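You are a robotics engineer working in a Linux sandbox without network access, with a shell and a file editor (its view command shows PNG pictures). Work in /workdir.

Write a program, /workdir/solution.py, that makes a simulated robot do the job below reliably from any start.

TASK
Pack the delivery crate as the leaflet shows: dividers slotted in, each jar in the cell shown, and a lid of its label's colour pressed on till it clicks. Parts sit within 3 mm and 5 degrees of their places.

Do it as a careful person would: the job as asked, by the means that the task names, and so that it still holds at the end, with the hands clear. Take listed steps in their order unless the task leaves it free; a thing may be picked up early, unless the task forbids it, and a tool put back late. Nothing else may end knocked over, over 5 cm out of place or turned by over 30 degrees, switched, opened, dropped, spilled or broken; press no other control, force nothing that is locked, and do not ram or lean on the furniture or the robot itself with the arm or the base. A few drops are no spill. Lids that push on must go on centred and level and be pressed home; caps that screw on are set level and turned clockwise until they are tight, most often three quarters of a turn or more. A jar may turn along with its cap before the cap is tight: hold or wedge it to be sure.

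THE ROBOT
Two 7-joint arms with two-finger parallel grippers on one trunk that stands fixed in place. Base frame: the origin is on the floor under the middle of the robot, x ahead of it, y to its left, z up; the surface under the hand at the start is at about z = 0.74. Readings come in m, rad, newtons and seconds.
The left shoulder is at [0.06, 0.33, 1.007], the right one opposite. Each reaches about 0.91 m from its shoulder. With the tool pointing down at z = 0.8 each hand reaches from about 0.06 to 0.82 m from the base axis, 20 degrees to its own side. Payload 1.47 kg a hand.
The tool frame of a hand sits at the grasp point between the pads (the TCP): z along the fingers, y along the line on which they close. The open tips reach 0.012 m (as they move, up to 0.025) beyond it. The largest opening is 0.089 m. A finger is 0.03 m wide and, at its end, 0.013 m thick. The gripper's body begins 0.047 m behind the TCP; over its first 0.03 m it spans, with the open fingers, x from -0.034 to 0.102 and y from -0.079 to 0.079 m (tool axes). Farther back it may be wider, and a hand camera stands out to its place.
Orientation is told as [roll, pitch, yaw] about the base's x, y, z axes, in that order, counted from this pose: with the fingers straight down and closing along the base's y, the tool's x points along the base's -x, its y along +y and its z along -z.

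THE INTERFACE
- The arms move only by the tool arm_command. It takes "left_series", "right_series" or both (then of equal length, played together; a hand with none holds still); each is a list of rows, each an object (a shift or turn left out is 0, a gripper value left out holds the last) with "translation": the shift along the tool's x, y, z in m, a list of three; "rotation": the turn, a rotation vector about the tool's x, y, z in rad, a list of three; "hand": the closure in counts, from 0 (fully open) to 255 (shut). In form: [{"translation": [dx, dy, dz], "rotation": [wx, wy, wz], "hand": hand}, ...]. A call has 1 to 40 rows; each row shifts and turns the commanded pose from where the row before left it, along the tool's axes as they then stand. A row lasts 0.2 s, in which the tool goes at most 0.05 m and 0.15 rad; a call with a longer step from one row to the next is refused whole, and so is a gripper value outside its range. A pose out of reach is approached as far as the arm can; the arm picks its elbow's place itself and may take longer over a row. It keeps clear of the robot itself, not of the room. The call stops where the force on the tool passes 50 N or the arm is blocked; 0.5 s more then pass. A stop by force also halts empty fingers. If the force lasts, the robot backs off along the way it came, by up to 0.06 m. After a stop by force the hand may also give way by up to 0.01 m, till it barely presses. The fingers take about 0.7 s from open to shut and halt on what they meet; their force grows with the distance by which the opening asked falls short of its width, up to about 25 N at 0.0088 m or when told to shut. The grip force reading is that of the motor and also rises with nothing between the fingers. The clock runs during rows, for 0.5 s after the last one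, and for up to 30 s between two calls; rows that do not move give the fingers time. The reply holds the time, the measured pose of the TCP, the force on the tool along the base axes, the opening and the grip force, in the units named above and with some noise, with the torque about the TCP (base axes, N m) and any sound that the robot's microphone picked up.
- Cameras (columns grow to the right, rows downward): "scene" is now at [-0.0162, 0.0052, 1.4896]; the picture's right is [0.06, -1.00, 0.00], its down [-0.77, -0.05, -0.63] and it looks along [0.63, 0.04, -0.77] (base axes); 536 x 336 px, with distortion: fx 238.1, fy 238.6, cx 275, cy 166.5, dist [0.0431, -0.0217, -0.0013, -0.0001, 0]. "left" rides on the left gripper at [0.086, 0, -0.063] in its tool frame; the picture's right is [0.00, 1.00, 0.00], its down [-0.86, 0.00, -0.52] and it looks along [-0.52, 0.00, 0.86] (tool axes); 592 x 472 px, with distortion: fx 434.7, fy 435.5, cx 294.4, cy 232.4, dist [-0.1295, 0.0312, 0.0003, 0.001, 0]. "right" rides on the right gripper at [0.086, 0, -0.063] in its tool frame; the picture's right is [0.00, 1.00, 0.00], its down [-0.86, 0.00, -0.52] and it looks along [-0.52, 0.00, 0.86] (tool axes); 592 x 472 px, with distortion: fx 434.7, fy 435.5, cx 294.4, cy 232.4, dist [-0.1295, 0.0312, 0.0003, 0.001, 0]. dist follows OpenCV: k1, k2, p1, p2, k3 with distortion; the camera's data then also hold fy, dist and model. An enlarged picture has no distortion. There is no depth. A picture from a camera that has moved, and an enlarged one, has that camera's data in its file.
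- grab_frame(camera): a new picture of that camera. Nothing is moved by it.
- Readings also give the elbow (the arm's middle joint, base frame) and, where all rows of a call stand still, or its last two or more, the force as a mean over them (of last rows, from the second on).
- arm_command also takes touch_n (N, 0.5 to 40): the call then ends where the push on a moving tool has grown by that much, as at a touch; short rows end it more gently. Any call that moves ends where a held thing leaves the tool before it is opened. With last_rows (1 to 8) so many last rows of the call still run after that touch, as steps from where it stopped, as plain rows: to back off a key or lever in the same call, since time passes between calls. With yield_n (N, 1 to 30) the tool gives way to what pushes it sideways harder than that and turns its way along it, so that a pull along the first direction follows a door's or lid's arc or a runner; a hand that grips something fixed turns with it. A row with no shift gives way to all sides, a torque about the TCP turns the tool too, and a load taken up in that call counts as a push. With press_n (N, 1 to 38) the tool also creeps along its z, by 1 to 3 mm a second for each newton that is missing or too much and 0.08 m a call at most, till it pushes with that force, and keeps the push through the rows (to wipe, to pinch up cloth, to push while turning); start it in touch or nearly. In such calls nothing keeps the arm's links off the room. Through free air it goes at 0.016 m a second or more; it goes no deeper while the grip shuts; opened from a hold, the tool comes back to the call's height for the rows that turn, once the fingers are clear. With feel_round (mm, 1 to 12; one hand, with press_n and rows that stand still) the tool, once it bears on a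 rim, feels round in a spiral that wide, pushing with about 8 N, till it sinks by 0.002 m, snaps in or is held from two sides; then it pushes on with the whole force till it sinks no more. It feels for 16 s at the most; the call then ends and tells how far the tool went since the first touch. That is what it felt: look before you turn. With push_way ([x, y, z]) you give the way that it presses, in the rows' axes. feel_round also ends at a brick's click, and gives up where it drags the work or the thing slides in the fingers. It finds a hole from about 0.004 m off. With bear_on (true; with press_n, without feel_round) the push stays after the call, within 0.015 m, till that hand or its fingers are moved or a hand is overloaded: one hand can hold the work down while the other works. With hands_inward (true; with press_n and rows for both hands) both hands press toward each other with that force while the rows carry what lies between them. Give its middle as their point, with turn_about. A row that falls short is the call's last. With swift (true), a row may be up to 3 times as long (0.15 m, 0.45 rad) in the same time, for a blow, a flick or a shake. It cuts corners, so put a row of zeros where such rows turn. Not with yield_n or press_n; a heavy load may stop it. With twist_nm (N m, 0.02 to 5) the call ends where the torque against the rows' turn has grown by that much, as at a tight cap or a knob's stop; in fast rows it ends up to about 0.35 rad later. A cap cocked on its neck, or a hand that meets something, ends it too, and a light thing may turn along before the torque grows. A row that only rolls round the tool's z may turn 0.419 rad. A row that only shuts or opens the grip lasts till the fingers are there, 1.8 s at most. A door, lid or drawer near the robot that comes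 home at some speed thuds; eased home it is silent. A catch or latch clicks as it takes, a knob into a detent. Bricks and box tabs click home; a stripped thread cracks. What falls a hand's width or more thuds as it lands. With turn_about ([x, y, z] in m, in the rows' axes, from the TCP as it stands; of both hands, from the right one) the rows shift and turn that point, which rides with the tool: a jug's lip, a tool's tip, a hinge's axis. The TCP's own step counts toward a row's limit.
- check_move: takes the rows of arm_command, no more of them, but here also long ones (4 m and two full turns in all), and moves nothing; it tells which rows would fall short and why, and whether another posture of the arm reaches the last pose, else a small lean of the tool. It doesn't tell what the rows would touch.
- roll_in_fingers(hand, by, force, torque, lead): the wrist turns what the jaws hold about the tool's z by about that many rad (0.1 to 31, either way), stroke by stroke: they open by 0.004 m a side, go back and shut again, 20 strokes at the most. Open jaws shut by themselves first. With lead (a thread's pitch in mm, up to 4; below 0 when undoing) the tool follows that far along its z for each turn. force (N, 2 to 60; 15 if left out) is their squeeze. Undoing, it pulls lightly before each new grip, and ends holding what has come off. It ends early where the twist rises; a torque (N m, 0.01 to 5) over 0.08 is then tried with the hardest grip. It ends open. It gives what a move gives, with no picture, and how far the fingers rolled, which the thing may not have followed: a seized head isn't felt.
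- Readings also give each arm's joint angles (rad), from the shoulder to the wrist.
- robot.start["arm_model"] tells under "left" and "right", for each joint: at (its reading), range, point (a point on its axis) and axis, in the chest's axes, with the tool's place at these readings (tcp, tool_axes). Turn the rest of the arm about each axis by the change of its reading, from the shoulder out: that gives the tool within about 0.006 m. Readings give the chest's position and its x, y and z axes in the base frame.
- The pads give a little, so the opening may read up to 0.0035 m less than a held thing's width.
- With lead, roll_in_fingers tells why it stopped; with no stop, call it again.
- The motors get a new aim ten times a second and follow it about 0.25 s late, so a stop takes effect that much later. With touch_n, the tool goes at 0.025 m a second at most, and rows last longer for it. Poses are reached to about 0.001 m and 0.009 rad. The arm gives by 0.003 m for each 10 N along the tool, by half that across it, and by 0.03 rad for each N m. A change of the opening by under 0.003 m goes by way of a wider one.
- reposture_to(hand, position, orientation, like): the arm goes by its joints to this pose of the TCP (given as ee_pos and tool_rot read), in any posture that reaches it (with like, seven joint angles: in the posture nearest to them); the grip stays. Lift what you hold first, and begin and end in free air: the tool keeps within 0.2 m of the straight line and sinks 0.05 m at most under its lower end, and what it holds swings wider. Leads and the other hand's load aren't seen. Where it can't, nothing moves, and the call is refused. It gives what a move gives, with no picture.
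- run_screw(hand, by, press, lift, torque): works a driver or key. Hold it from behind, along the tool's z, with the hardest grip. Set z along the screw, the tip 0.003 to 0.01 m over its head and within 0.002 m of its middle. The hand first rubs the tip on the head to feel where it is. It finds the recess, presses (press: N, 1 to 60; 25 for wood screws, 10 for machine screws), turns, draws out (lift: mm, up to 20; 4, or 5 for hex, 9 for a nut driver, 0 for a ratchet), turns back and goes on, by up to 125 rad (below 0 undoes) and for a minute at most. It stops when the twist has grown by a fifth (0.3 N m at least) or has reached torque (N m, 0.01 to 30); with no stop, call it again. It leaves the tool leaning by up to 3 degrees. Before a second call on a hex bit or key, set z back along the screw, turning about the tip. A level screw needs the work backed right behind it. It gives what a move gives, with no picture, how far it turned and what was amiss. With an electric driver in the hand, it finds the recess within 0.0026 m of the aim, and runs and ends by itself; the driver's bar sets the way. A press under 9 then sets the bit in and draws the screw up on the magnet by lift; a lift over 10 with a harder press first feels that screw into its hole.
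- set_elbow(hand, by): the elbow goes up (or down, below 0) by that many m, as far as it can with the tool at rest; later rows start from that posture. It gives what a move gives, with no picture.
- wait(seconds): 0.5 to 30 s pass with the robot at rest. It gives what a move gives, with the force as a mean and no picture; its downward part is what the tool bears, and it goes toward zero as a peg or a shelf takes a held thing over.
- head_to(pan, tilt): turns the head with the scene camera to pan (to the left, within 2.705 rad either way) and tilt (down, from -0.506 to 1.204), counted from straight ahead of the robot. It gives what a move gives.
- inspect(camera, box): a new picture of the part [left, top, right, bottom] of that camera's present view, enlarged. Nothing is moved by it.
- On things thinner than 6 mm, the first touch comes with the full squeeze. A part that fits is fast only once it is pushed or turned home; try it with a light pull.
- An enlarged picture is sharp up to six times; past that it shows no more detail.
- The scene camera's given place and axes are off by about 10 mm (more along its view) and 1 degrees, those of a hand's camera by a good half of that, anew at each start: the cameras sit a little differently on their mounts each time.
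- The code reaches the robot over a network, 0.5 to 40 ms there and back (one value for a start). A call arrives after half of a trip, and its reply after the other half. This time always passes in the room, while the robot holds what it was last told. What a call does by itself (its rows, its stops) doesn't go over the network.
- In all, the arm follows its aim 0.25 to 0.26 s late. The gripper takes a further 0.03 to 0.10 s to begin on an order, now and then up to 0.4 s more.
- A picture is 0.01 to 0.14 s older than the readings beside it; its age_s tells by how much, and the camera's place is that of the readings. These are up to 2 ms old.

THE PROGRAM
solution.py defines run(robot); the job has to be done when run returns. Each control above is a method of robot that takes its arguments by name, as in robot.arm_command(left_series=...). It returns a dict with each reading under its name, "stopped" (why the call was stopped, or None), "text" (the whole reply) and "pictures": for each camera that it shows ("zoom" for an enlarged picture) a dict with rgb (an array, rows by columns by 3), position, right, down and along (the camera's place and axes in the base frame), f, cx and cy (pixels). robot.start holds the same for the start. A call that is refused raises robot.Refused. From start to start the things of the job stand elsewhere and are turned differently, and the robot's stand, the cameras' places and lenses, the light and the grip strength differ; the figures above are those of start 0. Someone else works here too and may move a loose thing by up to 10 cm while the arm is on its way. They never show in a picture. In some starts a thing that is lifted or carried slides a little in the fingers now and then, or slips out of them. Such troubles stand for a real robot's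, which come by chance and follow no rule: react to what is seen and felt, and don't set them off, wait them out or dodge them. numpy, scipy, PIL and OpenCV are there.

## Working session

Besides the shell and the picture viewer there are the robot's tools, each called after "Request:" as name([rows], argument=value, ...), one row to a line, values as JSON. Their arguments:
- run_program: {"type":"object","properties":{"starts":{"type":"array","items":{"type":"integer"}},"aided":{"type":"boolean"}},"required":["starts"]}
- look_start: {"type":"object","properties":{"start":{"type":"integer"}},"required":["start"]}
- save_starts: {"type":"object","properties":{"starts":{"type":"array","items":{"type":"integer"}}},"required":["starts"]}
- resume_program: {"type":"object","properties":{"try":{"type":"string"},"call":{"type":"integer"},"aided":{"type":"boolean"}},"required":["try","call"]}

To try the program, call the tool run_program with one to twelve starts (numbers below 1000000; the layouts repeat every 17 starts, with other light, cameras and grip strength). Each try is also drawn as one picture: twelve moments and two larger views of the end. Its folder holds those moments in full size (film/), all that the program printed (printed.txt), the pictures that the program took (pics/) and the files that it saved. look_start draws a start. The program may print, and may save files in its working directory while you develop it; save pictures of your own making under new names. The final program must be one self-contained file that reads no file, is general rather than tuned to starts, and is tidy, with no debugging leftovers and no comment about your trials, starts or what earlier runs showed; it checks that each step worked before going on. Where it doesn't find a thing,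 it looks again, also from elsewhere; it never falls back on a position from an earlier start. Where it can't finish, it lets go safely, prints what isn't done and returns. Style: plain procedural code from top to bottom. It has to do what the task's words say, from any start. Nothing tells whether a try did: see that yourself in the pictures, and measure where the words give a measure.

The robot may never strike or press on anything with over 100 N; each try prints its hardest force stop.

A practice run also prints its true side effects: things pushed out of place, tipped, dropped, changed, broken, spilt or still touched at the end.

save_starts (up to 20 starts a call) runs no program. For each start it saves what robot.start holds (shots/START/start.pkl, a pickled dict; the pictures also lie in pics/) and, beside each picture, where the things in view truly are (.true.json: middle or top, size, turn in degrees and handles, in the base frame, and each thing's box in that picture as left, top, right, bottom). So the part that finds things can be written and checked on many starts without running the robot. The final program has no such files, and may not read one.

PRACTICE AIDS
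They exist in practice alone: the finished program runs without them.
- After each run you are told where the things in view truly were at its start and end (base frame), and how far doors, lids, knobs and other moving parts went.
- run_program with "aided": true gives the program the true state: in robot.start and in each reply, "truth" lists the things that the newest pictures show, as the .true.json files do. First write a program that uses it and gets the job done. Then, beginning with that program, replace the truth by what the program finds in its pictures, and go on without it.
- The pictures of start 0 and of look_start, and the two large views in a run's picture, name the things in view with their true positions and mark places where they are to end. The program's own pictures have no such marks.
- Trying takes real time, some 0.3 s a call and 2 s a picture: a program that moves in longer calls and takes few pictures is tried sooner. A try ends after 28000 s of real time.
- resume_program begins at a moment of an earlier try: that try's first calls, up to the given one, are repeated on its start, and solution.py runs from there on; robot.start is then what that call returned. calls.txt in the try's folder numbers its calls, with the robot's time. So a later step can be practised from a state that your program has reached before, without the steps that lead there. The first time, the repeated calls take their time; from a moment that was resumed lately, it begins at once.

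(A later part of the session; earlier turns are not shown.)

```bash
cd /workdir && cat src/45_plan.py src/50_motion.py
```

```text
# ---------------------------------------------------------------- choosing poses for the hands

def rim_points(length, width, z):
    corners = [(-length / 2, -width / 2, z), (length / 2, -width / 2, z), (length / 2, width / 2, z), (-length / 2, width / 2, z)]
    return np.vstack([line(a, b, UP, 0.005, 0)[:, :3] for a, b in zip(corners, corners[1:] + corners)])


def ring_points(radius, heights):
    return np.vstack([arc(radius, z, 0, 2 * np.pi, 0, 0, 33)[:, :3] for z in heights] + [heights[0] * UP])


# For each kind of thing: points on it that the hands keep clear of. For those that are handled also: its shape
# in pictures, its width in the fingers, their opening round it when taking and when leaving it, the height of
# their tips above its foot, and how far the hand may lean while putting it in place.
KINDS = {
    "long divider": {"points": rim_points(LONG, THICK, HIGH), "shape": divider_shape(LONG), "length": LONG,
                     "width": THICK, "take": 0.022, "leave": 0.016, "tips": 0.016, "lean": 45},
    "short divider": {"points": rim_points(SHORT, THICK, HIGH), "shape": divider_shape(SHORT), "length": SHORT,
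                      "width": THICK, "take": 0.022, "leave": 0.016, "tips": 0.018, "lean": 45},
    "jar": {"points": ring_points(JAR_R, (JAR_H, 0.06, 0.04)), "shape": band_shape,
            "width": 2 * JAR_R, "take": 0.064, "leave": 0.061, "tips": 0.048, "lean": 25},
    "lid": {"points": ring_points(LID_R, (LID_H,)), "shape": lid_shape,
            "width": 2 * LID_R, "take": 0.066, "leave": 0.064, "tips": 0.002, "lean": 35},
    "crate": {"points": np.vstack([rim_points(CRATE_L - inset, CRATE_W - inset, CRATE_H) for inset in (0, 2 * (WALL + LINER))])},
    "leaflet": {"points": np.array([(x, -0.006, z) for x in np.linspace(-0.5, 0.5, 36) * LEAFLET_W
                                    for z in np.linspace(0, LEAFLET_H, 26)])},
}


def obstacles(near, skip):
    points = np.vstack([apply(thing["pose"], KINDS[thing["kind"]]["points"]) for thing in known["things"] if thing is not skip])
    return points[np.linalg.norm(points[:, :2] - near[:2, 3], axis=1) < 0.3]


def clearance(tool, width, points):
    """How far a hand stays from the nearest of the points; below zero if one lies in it."""
    least = 1.0
    for pose, half in hand_boxes(tool, width):
        beyond = np.abs(apply(inverse(pose), points)) - half
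        least = np.min(np.linalg.norm(beyond.clip(0), axis=1) + beyond.max(1).clip(None, 0), initial=least)
    return least


def tool_at(place, yaw, lean=0.0):
    """A tool pose. Its camera lies opposite to the yaw's heading; a lean tips the fingers towards the camera."""
    return frame(place, rot(UP * yaw) @ DOWN @ rot((0, lean, 0)))


def tip_and_yaw(hand, tool):
    """A tool's turn, split into the tipping of its axis and the yaw that the wrist has wound up."""
    axis = np.cross(-UP, tool[:3, 2])
    tip = unit(axis) * np.arctan2(np.linalg.norm(axis), -tool[2, 2])
    middle = SIDE[hand] * 160 * DEG
    return tip, middle + wrap(yaw_of(rot(-tip) @ tool[:3, :3] @ DOWN) - middle)


def stretch(hand, tool):
    """How far the arm's wrist is from its shoulder with the tool at a pose."""
    way = apply(tool, (0, 0, -0.247)) - (0.06, SIDE[hand] * 0.33, 1.007)
    along = way @ tool[:3, 2]
    return np.hypot(along, np.sqrt(way @ way - along ** 2) - 0.076)


def best_tool(hand, options, thing, width, rise=RISE, yaw=None):
    """Of (cost, tool) options, the one that is cheap, clear of other things and in reach, also when raised.

    Returns its merit and the tool; the tool is None if no option will do.
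    """
    points, best = obstacles(options[0][1], thing), (-np.inf, None)
    for cost, tool in options:
        wound = tip_and_yaw(hand, tool)[1]
        reach = max(stretch(hand, shifted(tool, UP * up)) for up in (0, rise))
        cost += 0.003 * reach + 0.0004 * abs(wound - (SIDE[hand] * 135 * DEG if yaw is None else yaw))
        if ROOM - cost > best[0] and 0.25 < reach < 0.638 and abs(SIDE[hand] * wound - 160 * DEG) < 135 * DEG:
            room = clearance(tool, width, points)
            if room > 0.001 and min(room, ROOM) - cost > best[0]:
                best = (min(room, ROOM) - cost, tool)
    return best


def turns_of(thing):
    """The turns about its own z that leave a thing as it is."""
    return np.arange(0, 360, 7.5 if thing["kind"] in ROUND else 180) * DEG


def grasps(thing, pose, lean):
    """The (cost, tool) options that would grip a thing standing at a pose. A finger near a rim or border costs."""
    kind, options = KINDS[thing["kind"]], []
    borders = known["borders"][np.linalg.norm(known["borders"] - pose[:3, 3], axis=1) < 0.07]
    aside = 0.033 if thing["kind"] == "short divider" else -min(0.008, 0.025 * np.sin(lean))
    for turn in turns_of(thing):
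        tips = aside * heading(turn) + (kind["tips"] + 0.015 * np.sin(lean)) * UP
        tool = upright(pose) @ tool_at(tips, turn, lean) @ frame(-UP * finger_reach(kind["width"]))
        crowded = max(0, 0.016 - clearance(tool, kind["take"], borders)) if thing["kind"] == "lid" and len(borders) else 0
        options.append((0.008 * lean + 0.5 * crowded, tool))
    return options


def choose_grasp(thing, goal=None):
    """The merit, hand and tool pose of the best grasp with which the thing can also be put at the goal."""
    kind, best = KINDS[thing["kind"]], (-np.inf, None, None)
    for lean in np.arange(0, 61 if goal is None else kind["lean"] + 1, 5) * DEG:
        taking = grasps(thing, thing["pose"], lean)
        for hand in SIDE:
            merit, tool = best_tool(hand, taking, thing, kind["take"])
            if goal is not None and merit + ROOM > best[0]:
                merit += best_tool(hand, grasps(thing, goal, lean), thing, kind["leave"], goal_rise(goal))[0]
            elif goal is not None:
                continue
            if merit > best[0]:
                best = (merit, hand, tool)
    return best


def goal_rise(goal):
    """How far above a goal the thing for it is carried."""
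    return max(TABLE + RISE - goal[2, 3], 0.04)


def choose_placing(goal):
    """The tool pose that sets the held thing at a goal, turned as suits the hand; None if there is none."""
    hand, thing, hold = (known["held"][key] for key in ("hand", "thing", "hold"))
    options = [(0, goal @ flat(0, 0, 0, turn) @ inverse(hold)) for turn in turns_of(thing)]
    return best_tool(hand, options, thing, KINDS[thing["kind"]]["leave"], goal_rise(goal), tip_and_yaw(hand, tool_of(hand))[1])[1]


def viewpoint(hand, target, yaw, lean, distance):
    """A tool pose whose camera has the target in the part of its picture that the fingers leave free."""
    tool = tool_at((0, 0, 0), SIDE[hand] * yaw * DEG, lean * DEG)
    return shifted(tool, target - apply(tool, CAMERA_AT + distance * np.array([-np.sin(24 * DEG), 0, np.cos(24 * DEG)])))


def choose_viewpoint(hand, thing, yaw):
    """A tool pose from which the hand's camera sees a thing aslant, with as little as may be in the way."""
    target = thing["pose"][:3, 3] + UP * (ROUND[thing["kind"]]["seen"] if thing["kind"] in ROUND else HIGH)
    blockers, options = solids(thing["pose"], thing), []
    for turn, (lean, distance, cost) in itertools.product(range(30, 300, 15), ((-12, 0.25, 0), (0, 0.25, 0.002), (62, 0.31, 0.004))):
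        tool = viewpoint(hand, target, turn, lean, distance)
        eye = apply(tool, CAMERA_AT)
        near = target + [JAR_R * heading(np.arctan2(*(eye - target)[1::-1]) + aside) - UP * 0.005 for aside in (-0.9, 0, 0.9)]
        options.append((cost + 0.006 * hidden(near, eye, blockers).mean(), tool))
    return best_tool(hand, options, None, 0.089, 0, yaw)[1]


# ---------------------------------------------------------------- moving

def tool_of(hand):
    return tool_in(known["reading"], hand)


def rows_along(hand, poses, step=0.04):
    """The rows that lead from pose to pose in straight lines."""
    rows = []
    for a, b in zip(poses, poses[1:]):
        (tip_a, yaw_a), (tip_b, yaw_b) = tip_and_yaw(hand, a), tip_and_yaw(hand, b)
        turn = np.hypot(np.linalg.norm(tip_b - tip_a), yaw_b - yaw_a)
        count = int(max(np.linalg.norm(b[:3, 3] - a[:3, 3]) / step, turn / 0.135)) + 1
        last = a
        for share in np.arange(1, count + 1) / count:
            now = frame(a[:3, 3] + share * (b[:3, 3] - a[:3, 3]),
                        rot(tip_a + share * (tip_b - tip_a)) @ rot(UP * (yaw_a + share * (yaw_b - yaw_a))) @ DOWN)
            change = inverse(last) @ now
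            rows.append({"translation": change[:3, 3].tolist(), "rotation": rotvec(change[:3, :3]).tolist()})
            last = now
    return rows


def rows_by(hand, shift, step):
    """The rows of a straight shift, given in the base's axes."""
    count = int(np.linalg.norm(shift) / step) + 1
    return [{"translation": (np.asarray(shift) @ tool_of(hand)[:3, :3] / count).tolist()} for _ in range(count)]


def rest(count):
    return [{} for _ in range(count)]


def take_reading(reading):
    """Notes a reply and returns why its call stopped, or None. Raises Trouble if the held thing is gone."""
    known["reading"] = reading
    known["heard"] += str(reading.get("heard", ""))
    if known["held"]:
        hand, thing = known["held"]["hand"], known["held"]["thing"]
        if reading[hand + "_width"] < 0.5 * KINDS[thing["kind"]]["width"] or "left the tool" in (reading["stopped"] or ""):
            log('SLIP', thing["kind"], six(held_pose()), st(hand))  #dev
            known["held"] = None
            raise Trouble("it slipped out of the fingers")
    return reading["stopped"]


def held_pose():
    return tool_of(known["held"]["hand"]) @ known["held"]["hold"]


def play(robot, hand, rows, **options):
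    for first in range(0, len(rows), 40):
        stopped = take_reading(robot.arm_command(**{hand + "_series": rows[first:first + 40]}, **options))
        if stopped:
            return stopped
    return None


def move(robot, hand, *poses, step=0.04):
    """Goes through free air to the last of the poses."""
    def arrived():
        miss = inverse(tool_of(hand)) @ poses[-1]
        return np.linalg.norm(miss[:3, 3]) < 0.003 and np.linalg.norm(rotvec(miss[:3, :3])) < 0.03

    stopped = play(robot, hand, rows_along(hand, (tool_of(hand),) + poses, step) + rest(3))
    if not stopped and not arrived():
        stopped = play(robot, hand, rest(4))
    for raise_elbow in (False, True):
        if not stopped and not arrived():
            log('  short', diff(tool_of(hand), poses[-1]), known["reading"][hand + "_joint angles"])  #dev
            if raise_elbow:
                take_reading(robot.set_elbow(hand=hand, by=0.2))
            stopped = play(robot, hand, rows_along(hand, (tool_of(hand), poses[-1]), step / 2) + rest(4))
    if stopped or not arrived():
        raise Trouble(f"the {hand} arm did not arrive")


def reposture(robot, hand, tool, like):
    offset = known["offset"][hand]
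    angles = Rotation.from_matrix(rot(-offset[3:]) @ tool[:3, :3] @ DOWN).as_euler("xyz")
    try:
        take_reading(robot.reposture_to(hand=hand, position=(tool[:3, 3] - offset[:3]).tolist(),
                                        orientation=angles.tolist(), like=list(like)))
    except robot.Refused:
        log('  refused')  #dev
        move(robot, hand, tool)


def settle(robot, hand, goal, near=0.0005, tries=4):
    """Brings the tool, which is in free air and close by, as near to a pose as the arm's smallest steps allow."""
    aim = goal
    for _ in range(tries):
        reposture(robot, hand, aim, known["reading"][hand + "_joint angles"])
        miss = tool_of(hand) @ inverse(goal)
        turn = rotvec(miss[:3, :3])
        if apart(tool_of(hand), goal) < near and abs(turn[2]) < 6 * near:
            return
        aim = frame(goal[:3, 3], rot(-0.5 * turn) @ aim[:3, :3])


def feel_to(robot, hand, place, force, step):
    """Goes gently to a place, and tells whether it touched something on the way."""
    return bool(play(robot, hand, rows_by(hand, place - tool_of(hand)[:3, 3], step) + rest(1), touch_n=force))


def lower(robot, hand, z, force, step):
    """Goes gently straight down to a height, and tells whether it touched something on the way."""
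    place = tool_of(hand)[:3, 3]
    return place[2] > z and feel_to(robot, hand, np.r_[place[:2], z], force, step)


def lift(robot, hand, by):
    """Raises the tool, gently at first."""
    start = min(by, 0.03)
    if play(robot, hand, rows_by(hand, UP * start, 0.006) + rows_by(hand, UP * (by - start), 0.025) + rest(1)):
        raise Trouble(f"the {hand} hand caught on something")


def set_opening(robot, hand, width):
    counts = np.interp(width, [0, 0.012, 0.026, 0.047, 0.068, 0.089], [255, 220, 180, 120, 60, 0])
    play(robot, hand, [{"hand": int(counts)}] + rest(2))
    return known["reading"][hand + "_width"]


def look(robot, camera, window=None):
    if window is None:
        picture = robot.grab_frame(camera=camera)["pictures"][camera]
    else:
        picture = robot.inspect(camera=camera, box=[int(side) for side in window])["pictures"]["zoom"]
    return make_view(picture, camera, known["reading"])


def zoom(robot, low, high):
    """The scene camera's enlarged picture of a box in the room."""
    pixels = project(known["scene"], np.array(list(itertools.product(*zip(low, high)))))
    return look(robot, "scene", np.r_[np.maximum(pixels.min(0), 0), np.minimum(pixels.max(0), known["scene"]["rgb"].shape[1::-1])])


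def park_pose(hand):
    return tool_at((0.30, SIDE[hand] * 0.52, 1.05), SIDE[hand] * 90 * DEG)


def travel(robot, hand, goal):
    """Goes to a pose over the tops of all things, and only straight out and back near the leaflet."""
    if apart(goal, park_pose(hand)) > 0.02:
        park(robot, OTHER[hand])
    start = tool_of(hand)
    way = [shifted(pose, (0.62 - pose[0, 3], 0, max(0, 0.93 - pose[2, 3]))) for pose in (start, goal) if pose[0, 3] > 0.7]
    move(robot, hand, *way, goal)


def park(robot, hand):
    """Takes a hand out of the other's way and out of the scene camera's view, and keeps its elbow up."""
    if apart(tool_of(hand), park_pose(hand)) > 0.02:
        travel(robot, hand, park_pose(hand))
    if np.abs(np.subtract(known["reading"][hand + "_joint angles"], ELBOW_UP)).max() > 0.8:
        reposture(robot, hand, park_pose(hand), ELBOW_UP)
```

```bash
cd /workdir && cat src/60_track.py src/65_survey.py
```

```text
# ---------------------------------------------------------------- keeping track of things
# A thing is a dict with its kind and pose, its colour if it has one, and its place in the crate once it is packed.

def things_of(*kinds):
    return [thing for thing in known["things"] if thing["kind"] in kinds]


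def loose(kind, colour):
    return [thing for thing in things_of(kind) if thing.get("colour") == colour and "place" not in thing]


def solids(near, *skip):
    """The boxes of the known things round a pose, which may hide what is there."""
    boxes = []
    for thing in known["things"]:
        kind = thing["kind"]
        pose = held_pose() if known["held"] and known["held"]["thing"] is thing else thing["pose"]
        if any(thing is other for other in skip) or (near is not None and apart(pose, near) > 0.2):
            continue
        if kind == "leaflet":
            boxes.append(box(pose, (-LEAFLET_W / 2, 0, 0), (LEAFLET_W / 2, 0.002, LEAFLET_H)))
        elif kind == "crate":
            boxes += crate_boxes(pose)
        else:
            boxes += round_boxes(kind, pose) if kind in ROUND else divider_boxes(KINDS[kind]["length"], pose)
    return boxes


def move_crate(pose):
    """Notes the crate's new pose; what is packed goes with it."""
    change = pose @ inverse(known["crate"]["pose"])
    for thing in known["things"]:
        if thing is known["crate"] or "place" in thing:
            thing["pose"] = change @ thing["pose"]


def refit_crate(views):
    """Follows a small shift of the crate; the views must show it about where it was."""
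    crate = known["crate"]
    pose, shares = refit(views, "wood", crate_shape, crate["pose"], [0.003, 0.003, 1e-5, 1e-5, 1e-5, 0.02],
                         solids(crate["pose"], crate), (8, 4, 2, 1.5))
    log('  crate', diff(pose, crate["pose"])[[0, 1, 5]], np.array(shares))  #dev
    if max(shares) < 0.6:
        raise Trouble("the crate is not where it was")
    move_crate(pose)


def seek_crate(view):
    """Finds the crate again, wherever it has been moved."""
    try:
        refit_crate([view])
    except Trouble:
        pose, _ = find_crate(view)
        move_crate(pose @ flat(0, 0, 0, 0 if pose[:3, 0] @ known["crate"]["pose"][:3, 0] > 0 else np.pi))
        log('  CRATE NOW', six(known["crate"]["pose"]))  #dev
        refit_crate([view])


def refit_thing(views, thing, search=0.012):
    """Measures a standing thing; the views must show it about where it was."""
    kind, pose = thing["kind"], thing["pose"]
    name, shape, blockers = thing.get("colour", "any"), KINDS[kind]["shape"], solids(pose, thing)
    if kind in ROUND:
        settled = "place" in thing
        if settled and kind == "jar":
            # In the crate's shade the shiny label loses its colour.
            name, shape = "glass", jar_shape
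        tilt = 0.05 if kind == "lid" and not settled else 1e-4
        spread = [0.004, 0.004, 1e-4 if settled else 0.002, tilt, tilt, 1e-4]
        pose, _ = best_match(views[0], name, shape, pose, around(pose, search, search / 12), blockers, 2.5)
    else:
        spread = [0.002, 0.002, 0.002, 0.003, 0.02, 0.01] if "place" in thing else [0.002, 0.002, 0.0002, 0.003, 0.001, 0.01]
    pose, shares = refit(views, name, shape, pose, spread, blockers, (6, 4, 2, 1.5))
    log('  thing', kind, diff(pose, thing["pose"]), np.array(shares), 'z %.1f' % (pose[2, 3] * 1e3))  #dev
    if max(shares) < (0.3 if kind == "jar" else 0.5 if kind == "lid" or views[0]["camera"] in SIDE else 0.72):
        raise Trouble(f"the {kind} is not where it was")
    thing["pose"] = pose


def refit_held(views):
    """Measures how the held thing sits in the fingers, between which it may have slid or swung."""
    held = known["held"]
    thing, tool = held["thing"], tool_of(held["hand"])
    pose = tool @ held["hold"]
    name, shape, blockers = thing.get("colour", "any"), KINDS[thing["kind"]]["shape"], solids(pose, thing)
    spread = [0.003, 0.0003, 0.003, 0.002, 0.03, 0.003]
    best = refit(views, name, shape, pose, spread, blockers, (8, 4, 2, 1.5))
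    if min(best[1]) < 0.7:
        steps = np.arange(-0.014, 0.0141, 0.001)
        pads = tool @ frame(UP * 0.012)
        slid = [pads @ frame((x, 0, z), rot((0, turn, 0))) @ inverse(pads) @ pose
                for x in steps for z in steps for turn in np.arange(-20, 21, 2) * DEG]
        start, _ = best_match(views[-1], name, shape, pose, slid, blockers, 2.0)
        other = refit(views, name, shape, start, spread, blockers)
        log('  slid?', six(inverse(pose) @ other[0]), np.array(other[1]), 'against', np.array(best[1]))  #dev
        if np.mean(other[1]) > np.mean(best[1]) + 0.05:
            best = other
    log('  held', six(inverse(pose) @ best[0]), np.array(best[1]))  #dev
    if max(best[1]) < 0.3:
        raise Trouble(f"the {thing['kind']} cannot be made out in the fingers")
    held["hold"] = inverse(tool) @ best[0]


def misplacement(thing):
    """How far a packed thing is from its place, and by what angle it is tilted or turned."""
    miss = inverse(known["crate"]["pose"] @ thing["place"]) @ thing["pose"]
    turn = 0 if thing["kind"] in ROUND else abs(wrap(yaw_of(miss), np.pi))
    return np.linalg.norm(miss[:3, 3]), max(tilt_of(miss), turn)


def seek_divider(view, thing):
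    """Finds a divider again that stands somewhere round its last pose."""
    pose, shape = thing["pose"], KINDS[thing["kind"]]["shape"]
    others = [other for other in things_of("long divider", "short divider") if other is not thing]
    lengthwise = [pose @ frame((x, y, 0)) for x in np.arange(-0.04, 0.04, 0.001) for y in (-0.001, 0, 0.001)]
    for nearby in (lengthwise, around(pose, 0.11, 0.002, np.arange(-6, 7, 3) * DEG)):
        free = [one for one in nearby if all(apart(one, other["pose"]) > 0.02 for other in others)]
        thing["pose"], _ = best_match(view, "any", shape, pose, free or [pose], solids(pose, thing), 1.0)
        try:
            return refit_thing([view], thing)
        except Trouble:
            thing["pose"] = pose


def note_round(views):
    """Notes the loose jars and lids that the views show, in place of those known before."""
    held = known["held"] and known["held"]["thing"]
    known["things"] = [thing for thing in known["things"] if thing["kind"] not in ROUND or "place" in thing or thing is held]
    crate = known["crate"]["pose"]
    blockers = solids(None) + [box(crate, (-CRATE_L / 2, -CRATE_W / 2, 0), (CRATE_L / 2, CRATE_W / 2, CRATE_FLOOR + 0.002))]
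    for kind in ROUND:
        for score, colour, pose in find_round(views, kind, TABLE + TRAY_FLOOR / 2, blockers):
            same = [thing for thing in things_of(kind) if thing["colour"] == colour]
            log('  found', kind, colour, '%.2f' % score, six(pose)[:2], len(same))  #dev
            if len(same) < 2 and all(apart(pose, thing["pose"]) > 0.04 for thing in things_of(*ROUND) if thing is not held):
                known["things"].append({"kind": kind, "colour": colour, "pose": pose})
                blockers += round_boxes(kind, pose) if kind == "jar" else []


# ---------------------------------------------------------------- looking round

def middle_zoom(robot, y=0.0):
    return zoom(robot, (0.33, y - 0.27, TABLE), (0.80, y + 0.27, TABLE + 0.04))


def side_zoom(robot, hand):
    return zoom(robot, (0.38, 0.0, TABLE), (0.95, SIDE[hand] * 0.65, TABLE + 0.06))


def crate_zoom(robot):
    middle = known["crate"]["pose"][:3, 3]
    return zoom(robot, middle - (0.12, 0.165, 0), middle + (0.1, 0.165, 0.12))


def look_from(robot, hand, tool):
    travel(robot, hand, tool)
    play(robot, hand, rest(2))
    return look(robot, hand)


def measure_crate(robot, attempt):
    """Finds the crate and which way it faces, and sets the cameras right by looking at it from several sides."""
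    known['tag'] = 'zc'  #dev
    aside = (0, -0.12, 0.12)[attempt % 3]
    first = middle_zoom(robot, aside)
    crate, share = find_crate(first)
    if share < 0.6:
        raise Trouble("the crate is not in sight")
    views = []
    known['tag'] = 'cal'  #dev
    for hand in SIDE:
        for yaw, lean, distance, x, y in ((90, 0, 0.33, 0, 0.03), (180, 0, 0.28, 0.045, -0.03), (180, 0, 0.28, -0.045, 0.03),
                                          (270, 0, 0.33, 0, 0), (200, 30, 0.27, 0, 0)):
            tool = viewpoint(hand, crate[:3, 3] + (x, SIDE[hand] * y, CRATE_H), yaw, lean, distance)
            while stretch(hand, tool) > 0.635:
                tool = shifted(tool, (-0.007, SIDE[hand] * 0.007, 0))
            views.append(look_from(robot, hand, tool))
        park(robot, hand)
    known['tag'] = 'zc'  #dev
    views.append(middle_zoom(robot, aside))
    before, share = match_crate(first, crate, 0.012)
    if refit(views[-1:], "wood", crate_shape, before, [1e-4] * 6, reaches=(1.5,))[1][0] < 0.8 * share:
        raise Trouble("the crate was moved while it was being measured")
    crate, shares = calibrate(views, crate)
    log('cal', six(crate), np.array(shares))  #dev
    if np.median(shares) < 0.7:
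        raise Trouble("the cameras do not agree about the crate")
    known["crate"]["pose"] = max((crate, crate @ flat(0, 0, 0, np.pi)), key=lambda pose: dots_on_front(views, pose))
    log('dots', dots_on_front(views, crate), dots_on_front(views, crate @ flat(0, 0, 0, np.pi)))  #dev


def read_leaflet(robot, attempt):
    """Reads from the leaflet's plan which colour goes into which cell."""
    known['tag'] = 'zf'  #dev
    if attempt == 0:
        found = find_plan(zoom(robot, (0.80, -0.30, TABLE), (0.98, 0.26, 0.98)))
    else:
        hand = "right" if attempt % 2 else "left"
        found = find_plan(look_from(robot, hand, viewpoint(hand, np.array([0.86, 0.05 * attempt - 0.15, 0.78]), 170, 52, 0.33)))
        park(robot, hand)
    if found is None:
        raise Trouble("the leaflet's plan cannot be read")
    known["plan"] = found[0]
    known["things"].append({"kind": "leaflet", "pose": found[1]})
    log('plan', found[0], six(found[1]))  #dev


def find_dividers(robot, attempt):
    """Finds the four dividers in their rack."""
    known['tag'] = 'zc'  #dev
    rack, share = find_rack(middle_zoom(robot, known["crate"]["pose"][1, 3] + (0, -0.12, 0.12)[attempt % 3]))
    log('rack', six(rack), share)  #dev
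    if share < 0.5:
        raise Trouble("the dividers are not in sight")
    known["things"] += [{"kind": kind, "pose": pose} for kind, pose in rack_places(rack)]


def survey(robot, attempt):
    """Finds the crate and every loose part anew; with each attempt the hands look from other places."""
    for hand in SIDE:
        park(robot, hand)
    known['tag'] = 'zc'  #dev
    views = [middle_zoom(robot, known["crate"]["pose"][1, 3])]
    seek_crate(views[0])
    if known["held"]:
        return
    for thing in loose("long divider", None) + loose("short divider", None):
        seek_divider(views[0], thing)
    known['tag'] = 'zs'  #dev
    views += [side_zoom(robot, hand) for hand in SIDE]
    known['tag'] = 'side'  #dev
    for hand in SIDE:
        for x, y, yaw, lean in (((0.52, 0.36, 90, 0), (0.70, 0.30, 90, 0)), ((0.50, 0.30, 180, 0), (0.76, 0.25, 170, 50)),
                                ((0.55, 0.25, 270, 0), (0.72, 0.05, 135, 40)))[attempt % 3]:
            views.append(look_from(robot, hand, viewpoint(hand, np.array([x, SIDE[hand] * y, 0.78]), yaw, lean, 0.36)))
        park(robot, hand)
    note_round(views)


def free_spots(robot):
    """Poses on open, even ground among the known things, the roomiest first."""
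    places = np.array([thing["pose"][:3, 3] for thing in things_of("crate", "long divider", "short divider", *ROUND)])
    known["extent"] = np.vstack([known["extent"], places])
    grid, cell = level_grid((0.3, -0.65), (0.85, 0.65), 0.002, TABLE + TRAY_FLOOR / 2), 0.002
    free = np.zeros(grid.shape[:2], bool)
    for hand in SIDE:
        borders, seen = find_borders(side_zoom(robot, hand), grid, solids(None))
        free |= seen & ~ndimage.binary_opening(borders, np.ones((2, 2)))
    room = ndimage.distance_transform_edt(free) * cell
    room *= ((grid > known["extent"].min(0)) & (grid < known["extent"].max(0)))[..., :2].all(-1)
    room *= (np.abs(apply(inverse(known["crate"]["pose"]), grid)[..., :2]) > (CRATE_L / 2, CRATE_W / 2)).any(-1)
    peaks = np.argwhere((room == ndimage.maximum_filter(room, 15)) & (room > 0.034))
    return [frame(grid[row, column]) for row, column in sorted(peaks, key=lambda peak: -room[tuple(peak)])]
```

```bash
cd /workdir && cat src/70_steps.py src/80_run.py dev.py
```

```text
# ---------------------------------------------------------------- handling

def examine(robot, hand, thing, yaw):
    """The picture of a thing from a hand's camera, which goes to a good place for it."""
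    tool = choose_viewpoint(hand, thing, yaw)
    if tool is None:
        raise Trouble(f"the {thing['kind']} is out of reach")
    set_opening(robot, hand, 0.089)
    return look_from(robot, hand, tool)


def grip(robot, hand, thing, tool):
    """Closes the fingers on a standing thing, after a last look at it from just above."""
    kind, grasp = KINDS[thing["kind"]], inverse(upright(thing["pose"])) @ tool
    log('grasp', thing["kind"], thing.get("colour"), hand, six(tool)[:3], 'lean %.0f yaw %.0f' % (np.linalg.norm(tip_and_yaw(hand, tool)[0]) / DEG, tip_and_yaw(hand, tool)[1] / DEG))  #dev
    travel(robot, hand, shifted(tool, UP * RISE))
    set_opening(robot, hand, kind["take"])
    touched = feel_to(robot, hand, tool[:3, 3] + UP * 0.045, 2, 0.005)
    known['tag'] = 'hover'  #dev
    if thing["kind"] != "jar" or tool[2, 2] < -0.9:
        refit_thing([look(robot, hand)], thing, 0.006)
    tool = upright(thing["pose"]) @ grasp
    settle(robot, hand, shifted(tool, UP * 0.042), 0.001, 2)
    touched = touched or lower(robot, hand, tool[2, 3] + 0.012, 2, 0.004) or lower(robot, hand, tool[2, 3], 2, 0.0015)
    if touched and tool_of(hand)[2, 3] > tool[2, 3] + 0.003:
        tips = apply(tool_of(hand), [(0, s * (kind["take"] / 2 + 0.007), finger_reach(kind["take"])) for s in (-1, 1)])
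        known["borders"] = np.vstack([known["borders"], tips])
        raise Trouble("the fingers met something")
    width = set_opening(robot, hand, 0)
    log('  shut', diff(tool_of(hand), tool)[:3], touched, st(hand))  #dev
    if not -0.005 < width - kind["width"] < 0.003:
        raise Trouble(f"the fingers did not close on the {thing['kind']}")
    hold = inverse(tool_of(hand)) @ thing["pose"]
    up = unit(hold[:3, 2] * (1, 0, 1))
    known["held"] = {"hand": hand, "thing": thing, "from": upright(thing["pose"]),
                     "hold": frame(hold[:3, 3] * (1, 0, 1), np.c_[np.cross((0, 1, 0), up), (0, 1, 0), up])}


def pick(robot, kind, colour, goal):
    """Lifts a loose thing of a kind and colour, if possible with a grasp that can put it at the goal."""
    def grasp_for(thing):
        merit, hand, tool = choose_grasp(thing, goal)
        if hand is None:
            merit, hand, tool = choose_grasp(thing)
            merit -= 0.02
        return merit - 0.03 * sum(apart(thing["pose"], pose) < 0.02 for pose in known["tried"]), hand, tool, thing

    things = loose(kind, colour)
    if not things:
        raise Trouble(f"no loose {kind} for it is in sight")
    _, hand, tool, thing = max(map(grasp_for, things), key=lambda option: option[0])
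    if hand is not None:
        known["tried"].append(thing["pose"])
        known['tag'] = 'view'  #dev
        view = examine(robot, hand, thing, tip_and_yaw(hand, tool)[1])
        refit_thing([view], thing)
        if kind == "lid":
            note_borders(view, thing)
        _, hand, tool, _ = grasp_for(thing)
    if hand is None:
        raise Trouble(f"there is no way to grip the {kind}")
    grip(robot, hand, thing, tool)
    known["tried"].pop()
    lift(robot, hand, RISE)
    return thing


def note_borders(view, lid):
    """Notes the rims and borders round a lid, on which a finger could come down."""
    middle = lid["pose"][:3, 3]
    grid = level_grid(middle - 0.07, middle + 0.07, 0.0015, TABLE + 0.008)
    borders, _ = find_borders(view, grid, round_boxes("lid", lid["pose"]))
    borders &= np.linalg.norm(grid[..., :2] - middle[:2], axis=-1) > LID_R + 0.012
    known["borders"] = np.vstack([known["borders"], grid[::2, ::2][borders[::2, ::2]] + UP * 0.004])


def carry(robot, goal):
    """Carries the held thing to above a goal, and returns the turn with which it is to be set there."""
    tool = choose_placing(goal)
    if tool is None:
        raise Trouble("there is no room for the hand")
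    travel(robot, known["held"]["hand"], shifted(tool, UP * goal_rise(goal)))
    return inverse(goal) @ tool @ known["held"]["hold"]


def tool_for(pose):
    """The tool pose at which the held thing has a pose."""
    return pose @ inverse(known["held"]["hold"])


def let_go(robot, place=None):
    """Opens the fingers, notes the thing as packed if it has reached its place, and lifts the hand clear."""
    hand, thing = known["held"]["hand"], known["held"]["thing"]
    thing["pose"], known["held"] = upright(held_pose()), None
    if place is not None:
        thing["place"], thing["pose"][2, 3] = place, TABLE + place[2, 3]
    set_opening(robot, hand, KINDS[thing["kind"]]["leave"])
    lift(robot, hand, goal_rise(thing["pose"]) + 0.005)


def set_down(robot, tool, doubt):
    """Lowers the held thing till it stands; the ground must be met within the doubt of the tool's height."""
    hand = known["held"]["hand"]
    early = lower(robot, hand, tool[2, 3] + doubt + 0.002, 2, 0.004)
    if not early:
        settle(robot, hand, shifted(tool, UP * (doubt + 0.002)))
    stands = not early and lower(robot, hand, tool[2, 3] - doubt - 0.004, 3, 0.001)
    log('  down', diff(tool_of(hand), tool), early, stands, st(hand)[-60:])  #dev
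    if not stands:
        raise Trouble("it did not come to stand where it should")


def set_aside(robot, goal):
    """Stands the held thing on a free spot from where it can be taken to the goal with another grasp."""
    hand, thing = known["held"]["hand"], known["held"]["thing"]
    for one in SIDE:
        park(robot, one)
    known['tag'] = 'free'  #dev
    for spot in free_spots(robot):
        thing["pose"] = spot
        if choose_placing(spot) is not None and choose_grasp(thing, goal)[1] is not None:
            log('aside', six(spot))  #dev
            tool = tool_for(spot @ carry(robot, spot))
            set_down(robot, tool, 0.012)
            let_go(robot)
            thing["pose"][2, 3] = spot[2, 3]
            return
    raise Trouble(f"the {hand} hand finds no spot to set the {thing['kind']} down")


def slot_in(robot, place):
    """Lowers the held divider into its slots; where it catches, it is measured again and tried a little aside."""
    hand, thing, crate = known["held"]["hand"], known["held"]["thing"], known["crate"]
    along = 0.0
    for attempt, aside in enumerate((0, 0, 0.0005, -0.0005, 0.001, -0.001)):
        if attempt:
            # Over the crate's far half the scene camera sees it side-on.
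            show = shifted(crate["pose"], (0.03, 0, 0.06))
            lower(robot, hand, tool_for(show @ carry(robot, show))[2, 3], 2, 0.005)
            known['tag'] = 'faceon'  #dev
            refit_held([look(robot, hand), crate_zoom(robot)])
            lift(robot, hand, 0.05)
        turn = carry(robot, crate["pose"] @ place)
        entry = (CRATE_H - CRATE_FLOOR if thing["kind"] == "long divider" else HIGH) + 0.0025
        feel_to(robot, hand, tool_for(crate["pose"] @ place @ turn)[:3, 3] + UP * (entry + 0.008), 2, 0.005)
        known['tag'] = 'over'  #dev
        views = [look(robot, hand), crate_zoom(robot)]
        refit_crate(views)
        _h = known["held"]["hold"]; log('  (own)', *[(six(inverse(held_pose()) @ p), np.array(q)) for p, q in [refit(views, "any", KINDS[thing["kind"]]["shape"], held_pose(), [0.003, 0.0003, 0.003, 0.002, 0.03, 0.003], solids(held_pose(), thing))]][0])  #dev
        # A short divider has to meet the long one's notch as well as its own slots.
        play_of = [(inverse(crate["pose"]) @ other["pose"])[:3, 3] * (0.4, 0.4, 0) for other in things_of("long divider") if other is not thing]
        tool = tool_for(crate["pose"] @ shifted(place, np.clip(sum(play_of, np.zeros(3)), -0.0004, 0.0004)) @ turn @ frame((along, aside, 0)))
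        settle(robot, hand, shifted(tool, UP * entry))
        log('  try', along, aside, diff(tool_of(hand), tool))  #dev
        for height, force in ((0.038, 2), (0.024, 2.5), (0.016, 2.5), (0.005, 4)):
            caught = all(lower(robot, hand, tool[2, 3] + height, force, 0.0012) for _ in range(2))
            play(robot, hand, rest(4))
            twist = known["reading"][hand + "_torque"] @ held_pose()[:3, 1]
            log('   at', height, diff(tool_of(hand), tool)[:3], caught, '%.2f' % twist, st(hand)[10:45])  #dev
            if caught or abs(twist) > 0.12:
                along += 0.0005 * np.sign(twist) * (abs(twist) > 0.12)
                break
        else:
            stands = lower(robot, hand, tool[2, 3] - 0.012, 6, 0.001)
            log('   floor', diff(tool_of(hand), tool)[:3], stands)  #dev
            if stands and tool_of(hand)[2, 3] < tool[2, 3] + 0.003:
                return let_go(robot, place)
        lift(robot, hand, tool[2, 3] + 0.1 - tool_of(hand)[2, 3])
    raise Trouble("the divider did not go into its slots")


def stand_in(robot, place):
    """Stands the held jar in the middle of its cell."""
    hand, crate = known["held"]["hand"], known["crate"]
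    turn = carry(robot, crate["pose"] @ place)
    known['tag'] = 'over'  #dev
    views = [crate_zoom(robot), look(robot, hand)]
    refit_held(views)
    refit_crate(views)
    tool = tool_for(crate["pose"] @ place @ turn)
    move(robot, hand, shifted(tool, UP * 0.1))
    if lower(robot, hand, tool[2, 3] + 0.052, 2, 0.005):
        raise Trouble("something is in the jar's way")
    known['tag'] = 'near'  #dev
    refit_crate([look(robot, hand), crate_zoom(robot)])
    tool = tool_for(crate["pose"] @ place @ turn)
    settle(robot, hand, shifted(tool, UP * 0.05), 0.001, 2)
    set_down(robot, tool, 0.005)
    let_go(robot, place)


def press_on(robot, place):
    """Sets the held lid level on the middle of its jar and presses it home."""
    hand = known["held"]["hand"]
    jar = next(jar for jar in things_of("jar") if "place" in jar and apart(jar["place"], place) < 0.01)
    seat = frame(UP * LID_SEAT)
    turn = carry(robot, jar["pose"] @ seat)
    known['tag'] = 'over'  #dev
    views = [crate_zoom(robot), look(robot, hand)]
    refit_held(views[1:])
    refit_crate(views)
    refit_thing(views[::-1], jar, 0.006)
    tool = tool_for(jar["pose"] @ seat @ turn)
    settle(robot, hand, shifted(tool, UP * 0.03), 0.001, 1)
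    if lower(robot, hand, tool[2, 3] + 0.017, 2, 0.003):
        raise Trouble("something is in the lid's way")
    settle(robot, hand, shifted(tool, UP * 0.016))
    known["heard"] = ""
    for force in (2, 12, 24):
        lower(robot, hand, tool[2, 3] - 0.012, force, 0.001)
        log('  press', force, diff(tool_of(hand), tool), st(hand)[-60:])  #dev
        if force > 2 and "snap" in known["heard"]:
            return let_go(robot, place)
        if tool_of(hand)[2, 3] > tool[2, 3] + 0.006:
            break
    raise Trouble("the lid did not click")


def confirm(robot, hand, thing):
    """Measures a packed thing in its place, and eases it over if it is not well within its limits."""
    for last in (False, False, True):
        known['tag'] = 'after'  #dev
        views = [examine(robot, hand, thing, tip_and_yaw(hand, tool_of(hand))[1]), crate_zoom(robot)]
        refit_crate(views)
        refit_thing(views, thing)
        far, angle = misplacement(thing)
        log('PLACED', thing["kind"], thing.get("colour"), six(inverse(known["crate"]["pose"] @ thing["place"]) @ thing["pose"])[:5], '%.1f %.1f' % (far * 1e3, angle / DEG))  #dev
        if far < (0.003 if last else 0.002) and angle < 3 * DEG:
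            return
        _, hand, tool = choose_grasp(thing, known["crate"]["pose"] @ thing["place"])
        if last or hand is None:
            break
        grip(robot, hand, thing, tool)
        goal = flat(*(known["crate"]["pose"] @ thing["place"])[:3, 3], yaw_of(held_pose()))
        if thing["kind"] not in ROUND:
            goal = goal @ flat(0, 0, 0, wrap(yaw_of(known["crate"]["pose"] @ thing["place"]) - yaw_of(goal), np.pi))
        lift(robot, hand, 0.005)
        set_down(robot, tool_for(goal), 0.003)
        let_go(robot, thing["place"])
    raise Trouble(f"the {thing['kind']} does not sit in its place")


# ---------------------------------------------------------------- the job

def back_off(robot):
    """After a step that failed, opens empty fingers that are shut and lifts the hands over everything."""
    for hand in SIDE:
        holds = known["held"] and known["held"]["hand"] == hand
        lowest = held_pose()[2, 3] if holds else tool_of(hand)[2, 3] - 0.025
        width = known["reading"][hand + "_width"]
        if not holds and known["reading"][hand + "_grip_force"] > 10:
            set_opening(robot, hand, width + 0.012)
        if lowest < TABLE + RISE - 0.01:
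            lift(robot, hand, TABLE + RISE - lowest)


def keep_trying(robot, step, tries):
    """Does a step till it works; it is told how often it has failed."""
    for attempt in range(tries):
        try:
            if attempt:
                back_off(robot)
            return step(robot, attempt)
        except Trouble as trouble:
            log('TROUBLE', trouble, known["reading"]["stopped"], known["heard"][-20:])  #dev
            reason = trouble
    raise reason


def pack(robot, attempt, kind, colour, place):
    """Brings one part to its place in the crate and makes sure that it sits there."""
    if attempt:
        survey(robot, attempt - 1)
    thing = next((thing for thing in things_of(kind) if thing.get("place") is place), None)
    if thing is None:
        goal = known["crate"]["pose"] @ place
        for _ in range(3):
            thing = known["held"]["thing"] if known["held"] else pick(robot, kind, colour, goal)
            if choose_placing(goal) is not None or kind not in ROUND:
                break
            set_aside(robot, goal)
        else:
            raise Trouble("no grasp reaches its place")
        known["hand"] = known["held"]["hand"]
        {"jar": stand_in, "lid": press_on}.get(kind, slot_in)(robot, place)
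    confirm(robot, known["hand"], thing)


def leaflet_steps():
    """The parts in the leaflet's order, as (name, kind, colour, place in the crate)."""
    steps = [("the long divider", "long divider", None, flat(0, 0, CRATE_FLOOR))]
    steps += [(f"short divider {k + 1}", "short divider", None, flat((k - 1) * PITCH, 0, CRATE_FLOOR, np.pi / 2)) for k in range(3)]
    for row, name in enumerate(("back", "front")):
        cells = [(known["plan"][4 * row + k], flat((k - 1.5) * PITCH, (0.5 - row) * PITCH, CRATE_FLOOR)) for k in range(4)]
        # Each hand begins with the cell farthest from it: the jars come from the left, the lids from the right.
        cells.sort(key=lambda cell: (known["crate"]["pose"] @ cell[1])[1, 3])
        steps += [(f"the {name} row's {colour} jar", "jar", colour, place) for colour, place in cells]
        steps += [(f"the {name} row's {colour} lid", "lid", colour, shifted(place, UP * LID_SEAT)) for colour, place in cells[::-1]]
    return steps


def check_all(robot, attempt):
    """Looks over the packed crate once more, and sees to every lid that is not plainly in its place."""
    survey_hand = known["hand"]
    for hand in SIDE:
        park(robot, hand)
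    seek_crate(middle_zoom(robot, known["crate"]["pose"][1, 3]))
    known['tag'] = 'end'  #dev
    view = crate_zoom(robot)
    refit_crate([view])
    for lid in [lid for lid in things_of("lid") if "place" in lid]:
        refit_thing([view], lid)
        log('FINAL', lid["colour"], six(inverse(known["crate"]["pose"] @ lid["place"]) @ lid["pose"])[:3])  #dev
        if misplacement(lid)[0] > 0.0022:
            confirm(robot, survey_hand, lid)


def withdraw(robot, attempt):
    """Puts back what is still held and parks both hands."""
    back_off(robot)
    if known["held"]:
        hand, origin = known["held"]["hand"], known["held"]["from"]
        if attempt == 0:
            origin = origin @ carry(robot, origin)
        lower(robot, hand, tool_for(origin)[2, 3] - 0.02, 3, 0.002)
        let_go(robot)
    for hand in SIDE:
        park(robot, hand)


def run(robot):
    robot = Spy(robot)  #dev
    crate = {"kind": "crate", "pose": np.eye(4)}
    known.update(reading=robot.start, heard="", held=None, hand="right", crate=crate, things=[crate], tried=[],
                 borders=np.zeros((0, 3)), extent=np.zeros((0, 3)), offset={hand: np.zeros(6) for hand in SIDE},
                 mount={camera: np.zeros(6) for camera in ("left", "right", "scene")})
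    for camera in known["mount"]:
        known["scene"] = make_view(robot.start["pictures"][camera], camera, robot.start)
    to_do = ["the dividers", "the jars", "the lids"]
    try:
        keep_trying(robot, withdraw, 2)
        for step in (measure_crate, read_leaflet, find_dividers, survey):
            keep_trying(robot, step, 5)
        steps = leaflet_steps()
        to_do = [step[0] for step in steps] + ["the last check"]
        for _, kind, colour, place in steps:
            checkpoint(len(to_do))  #dev
            if DEV_GO_ON and not dev_step(robot, kind, colour, place): continue  #dev
            if not DEV_GO_ON: keep_trying(robot, functools.partial(pack, kind=kind, colour=colour, place=place), 7)  #dev
            to_do.pop(0)
        keep_trying(robot, check_all, 3)
        print("The crate is packed.")
    except Trouble as trouble:
        print(f"Stopped because {trouble}. Not done: {', '.join(to_do)}.")
    finally:  #dev
        dump()  #dev
    try:
        keep_trying(robot, withdraw, 3)
    except Trouble as trouble:
        print(f"The hands are not parked because {trouble}.")
import pickle, time, base64
SHOTS = []; STATES = {}
LOG = open('log.txt', 'w')
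NC = [0]; TRUTH = [None]
def log(*a):
    print('%6.1f #%d' % (known['reading']['clock'], NC[0]), *a, file=LOG, flush=True)
np.set_printoptions(precision=2, suppress=True, linewidth=200)
_mv = make_view
def make_view(picture, camera, reading):
    v = _mv(picture, camera, reading)
    v['n'] = len(SHOTS)
    SHOTS.append((picture, camera, {k: x for k, x in reading.items() if k not in ('pictures', 'text')}, known.get('tag'), snap(), TRUTH[0], NC[0]))
    return v
def snap():
    return pickle.dumps({k: x for k, x in known.items() if k not in ('reading', 'scene', 'robot')})
def checkpoint(name):
    STATES[NC[0]] = (name, snap())
def dump():
    pickle.dump(SHOTS, open('shots.pkl', 'wb')); pickle.dump(STATES, open('states.pkl', 'wb'))
def six(p):
    return np.r_[p[:3, 3] * 1e3, rotvec(p[:3, :3]) / DEG]
def diff(a, b):
    return np.r_[(a[:3, 3] - b[:3, 3]) * 1e3, rotvec(a[:3, :3] @ b[:3, :3].T) / DEG]
TEXT = open('text.txt', 'w')
class Spy:
    def __init__(s, r): s.r = r; s.start = r.start; s.Refused = r.Refused
    def __getattr__(s, n):
        def f(**k):
            NC[0] += 1
            o = getattr(s.r, n)(**k)
            print('#%d' % NC[0], n, {a: (len(b) if 'series' in a else b) for a, b in k.items()}, '\n', o['text'] if n not in ('grab_frame', 'inspect') else '', file=TEXT, flush=True)
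            if 'truth' in o and n in ('inspect', 'grab_frame'): TRUTH[0] = o['truth']
            return o
        return f
def st(h):
    r = known['reading']
    return 'stop=%s F=%s T=%s w=%.1f g=%.0f %s' % (r['stopped'], r.get(h + '_mean force', r[h + '_contact_force']), r[h + '_torque'], r[h + '_width'] * 1e3, r[h + '_grip_force'], {k: x for k, x in r.items() if 'sound' in k or 'felt' in k or 'heard' in k} or '')
DEV_GO_ON = True
def dev_step(robot, kind, colour, place):
    try:
        if kind == 'lid' and not any('place' in j and apart(j['place'], place) < 0.01 for j in things_of('jar')): return False
        keep_trying(robot, functools.partial(pack, kind=kind, colour=colour, place=place), 3); return True
    except Trouble as e:
        print('FAILED', kind, colour, e); log('FAILED', kind, colour, e); keep_trying(robot, withdraw, 3); return False
```

```bash
cd /workdir; cat lo.py; cat ed.py; cat sh2.py; cat lg.sh; cat t29.py; cat t21.py; ls runs; ls shots
```

```text
import glob,pickle,time,json,sys,os
for f in sorted(glob.glob('/workdir/src/*.py')): exec(compile(open(f).read(),f,'exec'))
from mont import mont
np.set_printoptions(precision=2,suppress=True,linewidth=200)
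def reset(): known['mount']={c:np.zeros(6) for c in('left','right','scene')}; known['offset']={c:np.zeros(6) for c in SIDE}
reset()
def load(run):
    V=[]
    for k,s in enumerate(pickle.load(open(f'/workdir/runs/{run}/shots.pkl','rb'))):
        if len(s)>4: known.update(pickle.loads(s[4]))
        v=make_view(*s[:3]); v['tag']=s[3]; v['raw']=s[0]['rgb']; v['n']=k; v['reading']=s[2]; v['snap']=s[4] if len(s)>4 else None; v['truth']=s[5] if len(s)>5 else None; v['call']=s[6] if len(s)>6 else None; V.append(v)
    return V
def truth(start): return json.load(open(f'/workdir/shots/{start%17}/pics/000_scene.true.json'))['things']
def bgr(v): return v['raw'][...,::-1].copy()
def draw(im,v,shape,pose,col=(255,0,255),bl=()):
    for p in edge_points(v,shape,pose,eye_of(v),bl)[1]:
        x,y=np.round(p).astype(int); im[y,x]=col
    return im

def restore(v):
    known.update(pickle.loads(v['snap'])); known['reading']=v['reading']
def log(*a): print(*a)
def six(p): return np.r_[p[:3, 3] * 1e3, rotvec(p[:3, :3]) / DEG]
def diff(a, b): return np.r_[(a[:3, 3] - b[:3, 3]) * 1e3, rotvec(a[:3, :3] @ b[:3, :3].T) / DEG]
def sub(f,a,b,n=1):
    p='/workdir/src/'+f if not f.startswith('/') else f
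    s=open(p).read(); assert a in s,(f,a[:60]); open(p,'w').write(s.replace(a,b) if n==0 else s.replace(a,b,n))
def cut(f,a,b,new):
    p='/workdir/src/'+f; s=open(p).read(); i=s.index(a); j=s.index(b,i) if b else len(s); open(p,'w').write(s[:i]+new+s[j:])
# python3 sh2.py RUN scale cols call call ...   shows views by call number with known things drawn
from lo import *
S=pickle.load(open(f'runs/{sys.argv[1]}/shots.pkl','rb')); ims=[];labs=[]
calls=[c for c in sys.argv[4:]]
for s in S:
    if str(s[6]) in calls or str(s[6])+'d' in calls or any('-' in c and int(c.split('-')[0])<=s[6]<=int(c.split('-')[1]) for c in calls):
        known.update(pickle.loads(s[4])); known['reading']=s[2]; v=make_view(*s[:3]); im=s[0]['rgb'][...,::-1].copy()
        if str(s[6])+'d' in calls:
            for t in known['things']:
                if t['kind']=='leaflet': continue
                p=held_pose() if known['held'] and known['held']['thing'] is t else t['pose']
                try: draw(im,v,crate_shape if t['kind']=='crate' else KINDS[t['kind']]['shape'],p,bl=solids(p,t))
                except Exception as e: print(e)
        ims.append(im); labs.append('%d %s'%(s[6],s[3]))
mont(ims,int(sys.argv[3]),'tmp/a.png',float(sys.argv[2]),labs)
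#!/bin/sh
sed -E 's/stop=stopped in row [0-9]+ \([a-z]+ hand\): //; s/the force on the tool changed by as much as was asked.*tool got/TOUCH/; s/ +/ /g; s/np.float64//g' runs/$1/log.txt
from lo import *
import gc
if not os.path.exists('tmp/cal.pkl'):
    out={}
    for run in sorted(glob.glob('runs/01[34]_*')):
        S=pickle.load(open(run+'/shots.pkl','rb'))
        k=max(i for i,s in enumerate(S) if s[3]=='cal')
        out[run]=S[k-10:k+2]; del S; gc.collect()
    pickle.dump(out,open('tmp/cal.pkl','wb'))
for run,S in pickle.load(open('tmp/cal.pkl','rb')).items():
    reset(); V=[make_view(*s[:3]) for s in S]; t=time.time()
    crate,sh=find_crate(V[0]); c,shares=calibrate(V[1:],crate)
    T=[x for x in S[0][5] if x['name']=='delivery crate'][0]
    print(run,six(c),T['centre'],np.array(shares),'%.0fs'%(time.time()-t))
    for k in known['mount']: print('   ',k,six(nudge(known['mount'][k])))
from lo import *
for st in range(17):
    T=truth(st); P=lambda t,z=None:flat(*t['centre'][:2],t['foot_top_z'][0],t['yaw']*DEG)
    crate={'kind':'crate','pose':P(T[0])}
    known.update(crate=crate,things=[crate],held=None,tried=[],borders=np.zeros((0,3)),plan='yellow red green blue green yellow blue red'.split())
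    for t in T[1:]:
        n=t['name']; d={'kind':n if 'divider' in n else 'lid' if 'lid' in n else 'jar','pose':P(t)}
        if 'divider' not in n: d['colour']=n.split()[0]
        known['things'].append(d)
    out=[]; t0=time.time()
    for name,kind,colour,place in leaflet_steps():
        goal=crate['pose']@place; L=loose(kind,colour)
        if not L: L=[{'kind':kind,'colour':colour,'pose':flat(0.55,-0.33 if kind=='lid' else 0.6,.744)}]; known['things']+=L
        m,h,tool,th=max([choose_grasp(x,goal)+(x,) for x in L],key=lambda o:o[0]); r=''
        if h is None: m,h,tool,th=max([choose_grasp(x)+(x,) for x in L],key=lambda o:o[0]); r='RELAY'
        if h is None: out.append('NONE')
        else: out.append('%s%s%.0f'%(r,h[0],np.linalg.norm(tip_and_yaw(h,tool)[0])/DEG)+('' if choose_viewpoint(h,th,tip_and_yaw(h,tool)[1]) is not None else 'NOVIEW'))
        th['pose']=goal; th['place']=place
    print(st,six(crate['pose'])[[0,1,5]],len(T),' '.join(out),'%.0fs'%(time.time()-t0))
002_start0
003_start14
004_start14
005_start0
006_start0
006_start13
006_start14
006_start2
007_start0
007_start5
008_start0
009_start16
009_start5
009_start8
010_start16
011_start16
012_start16
013_start18
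013_start20
013_start31
014_start34
014_start35
014_start36
014_start38
014_start39
014_start48
0
1
10
11
12
13
14
15
16
2
3
4
5
6
7
8
9
```

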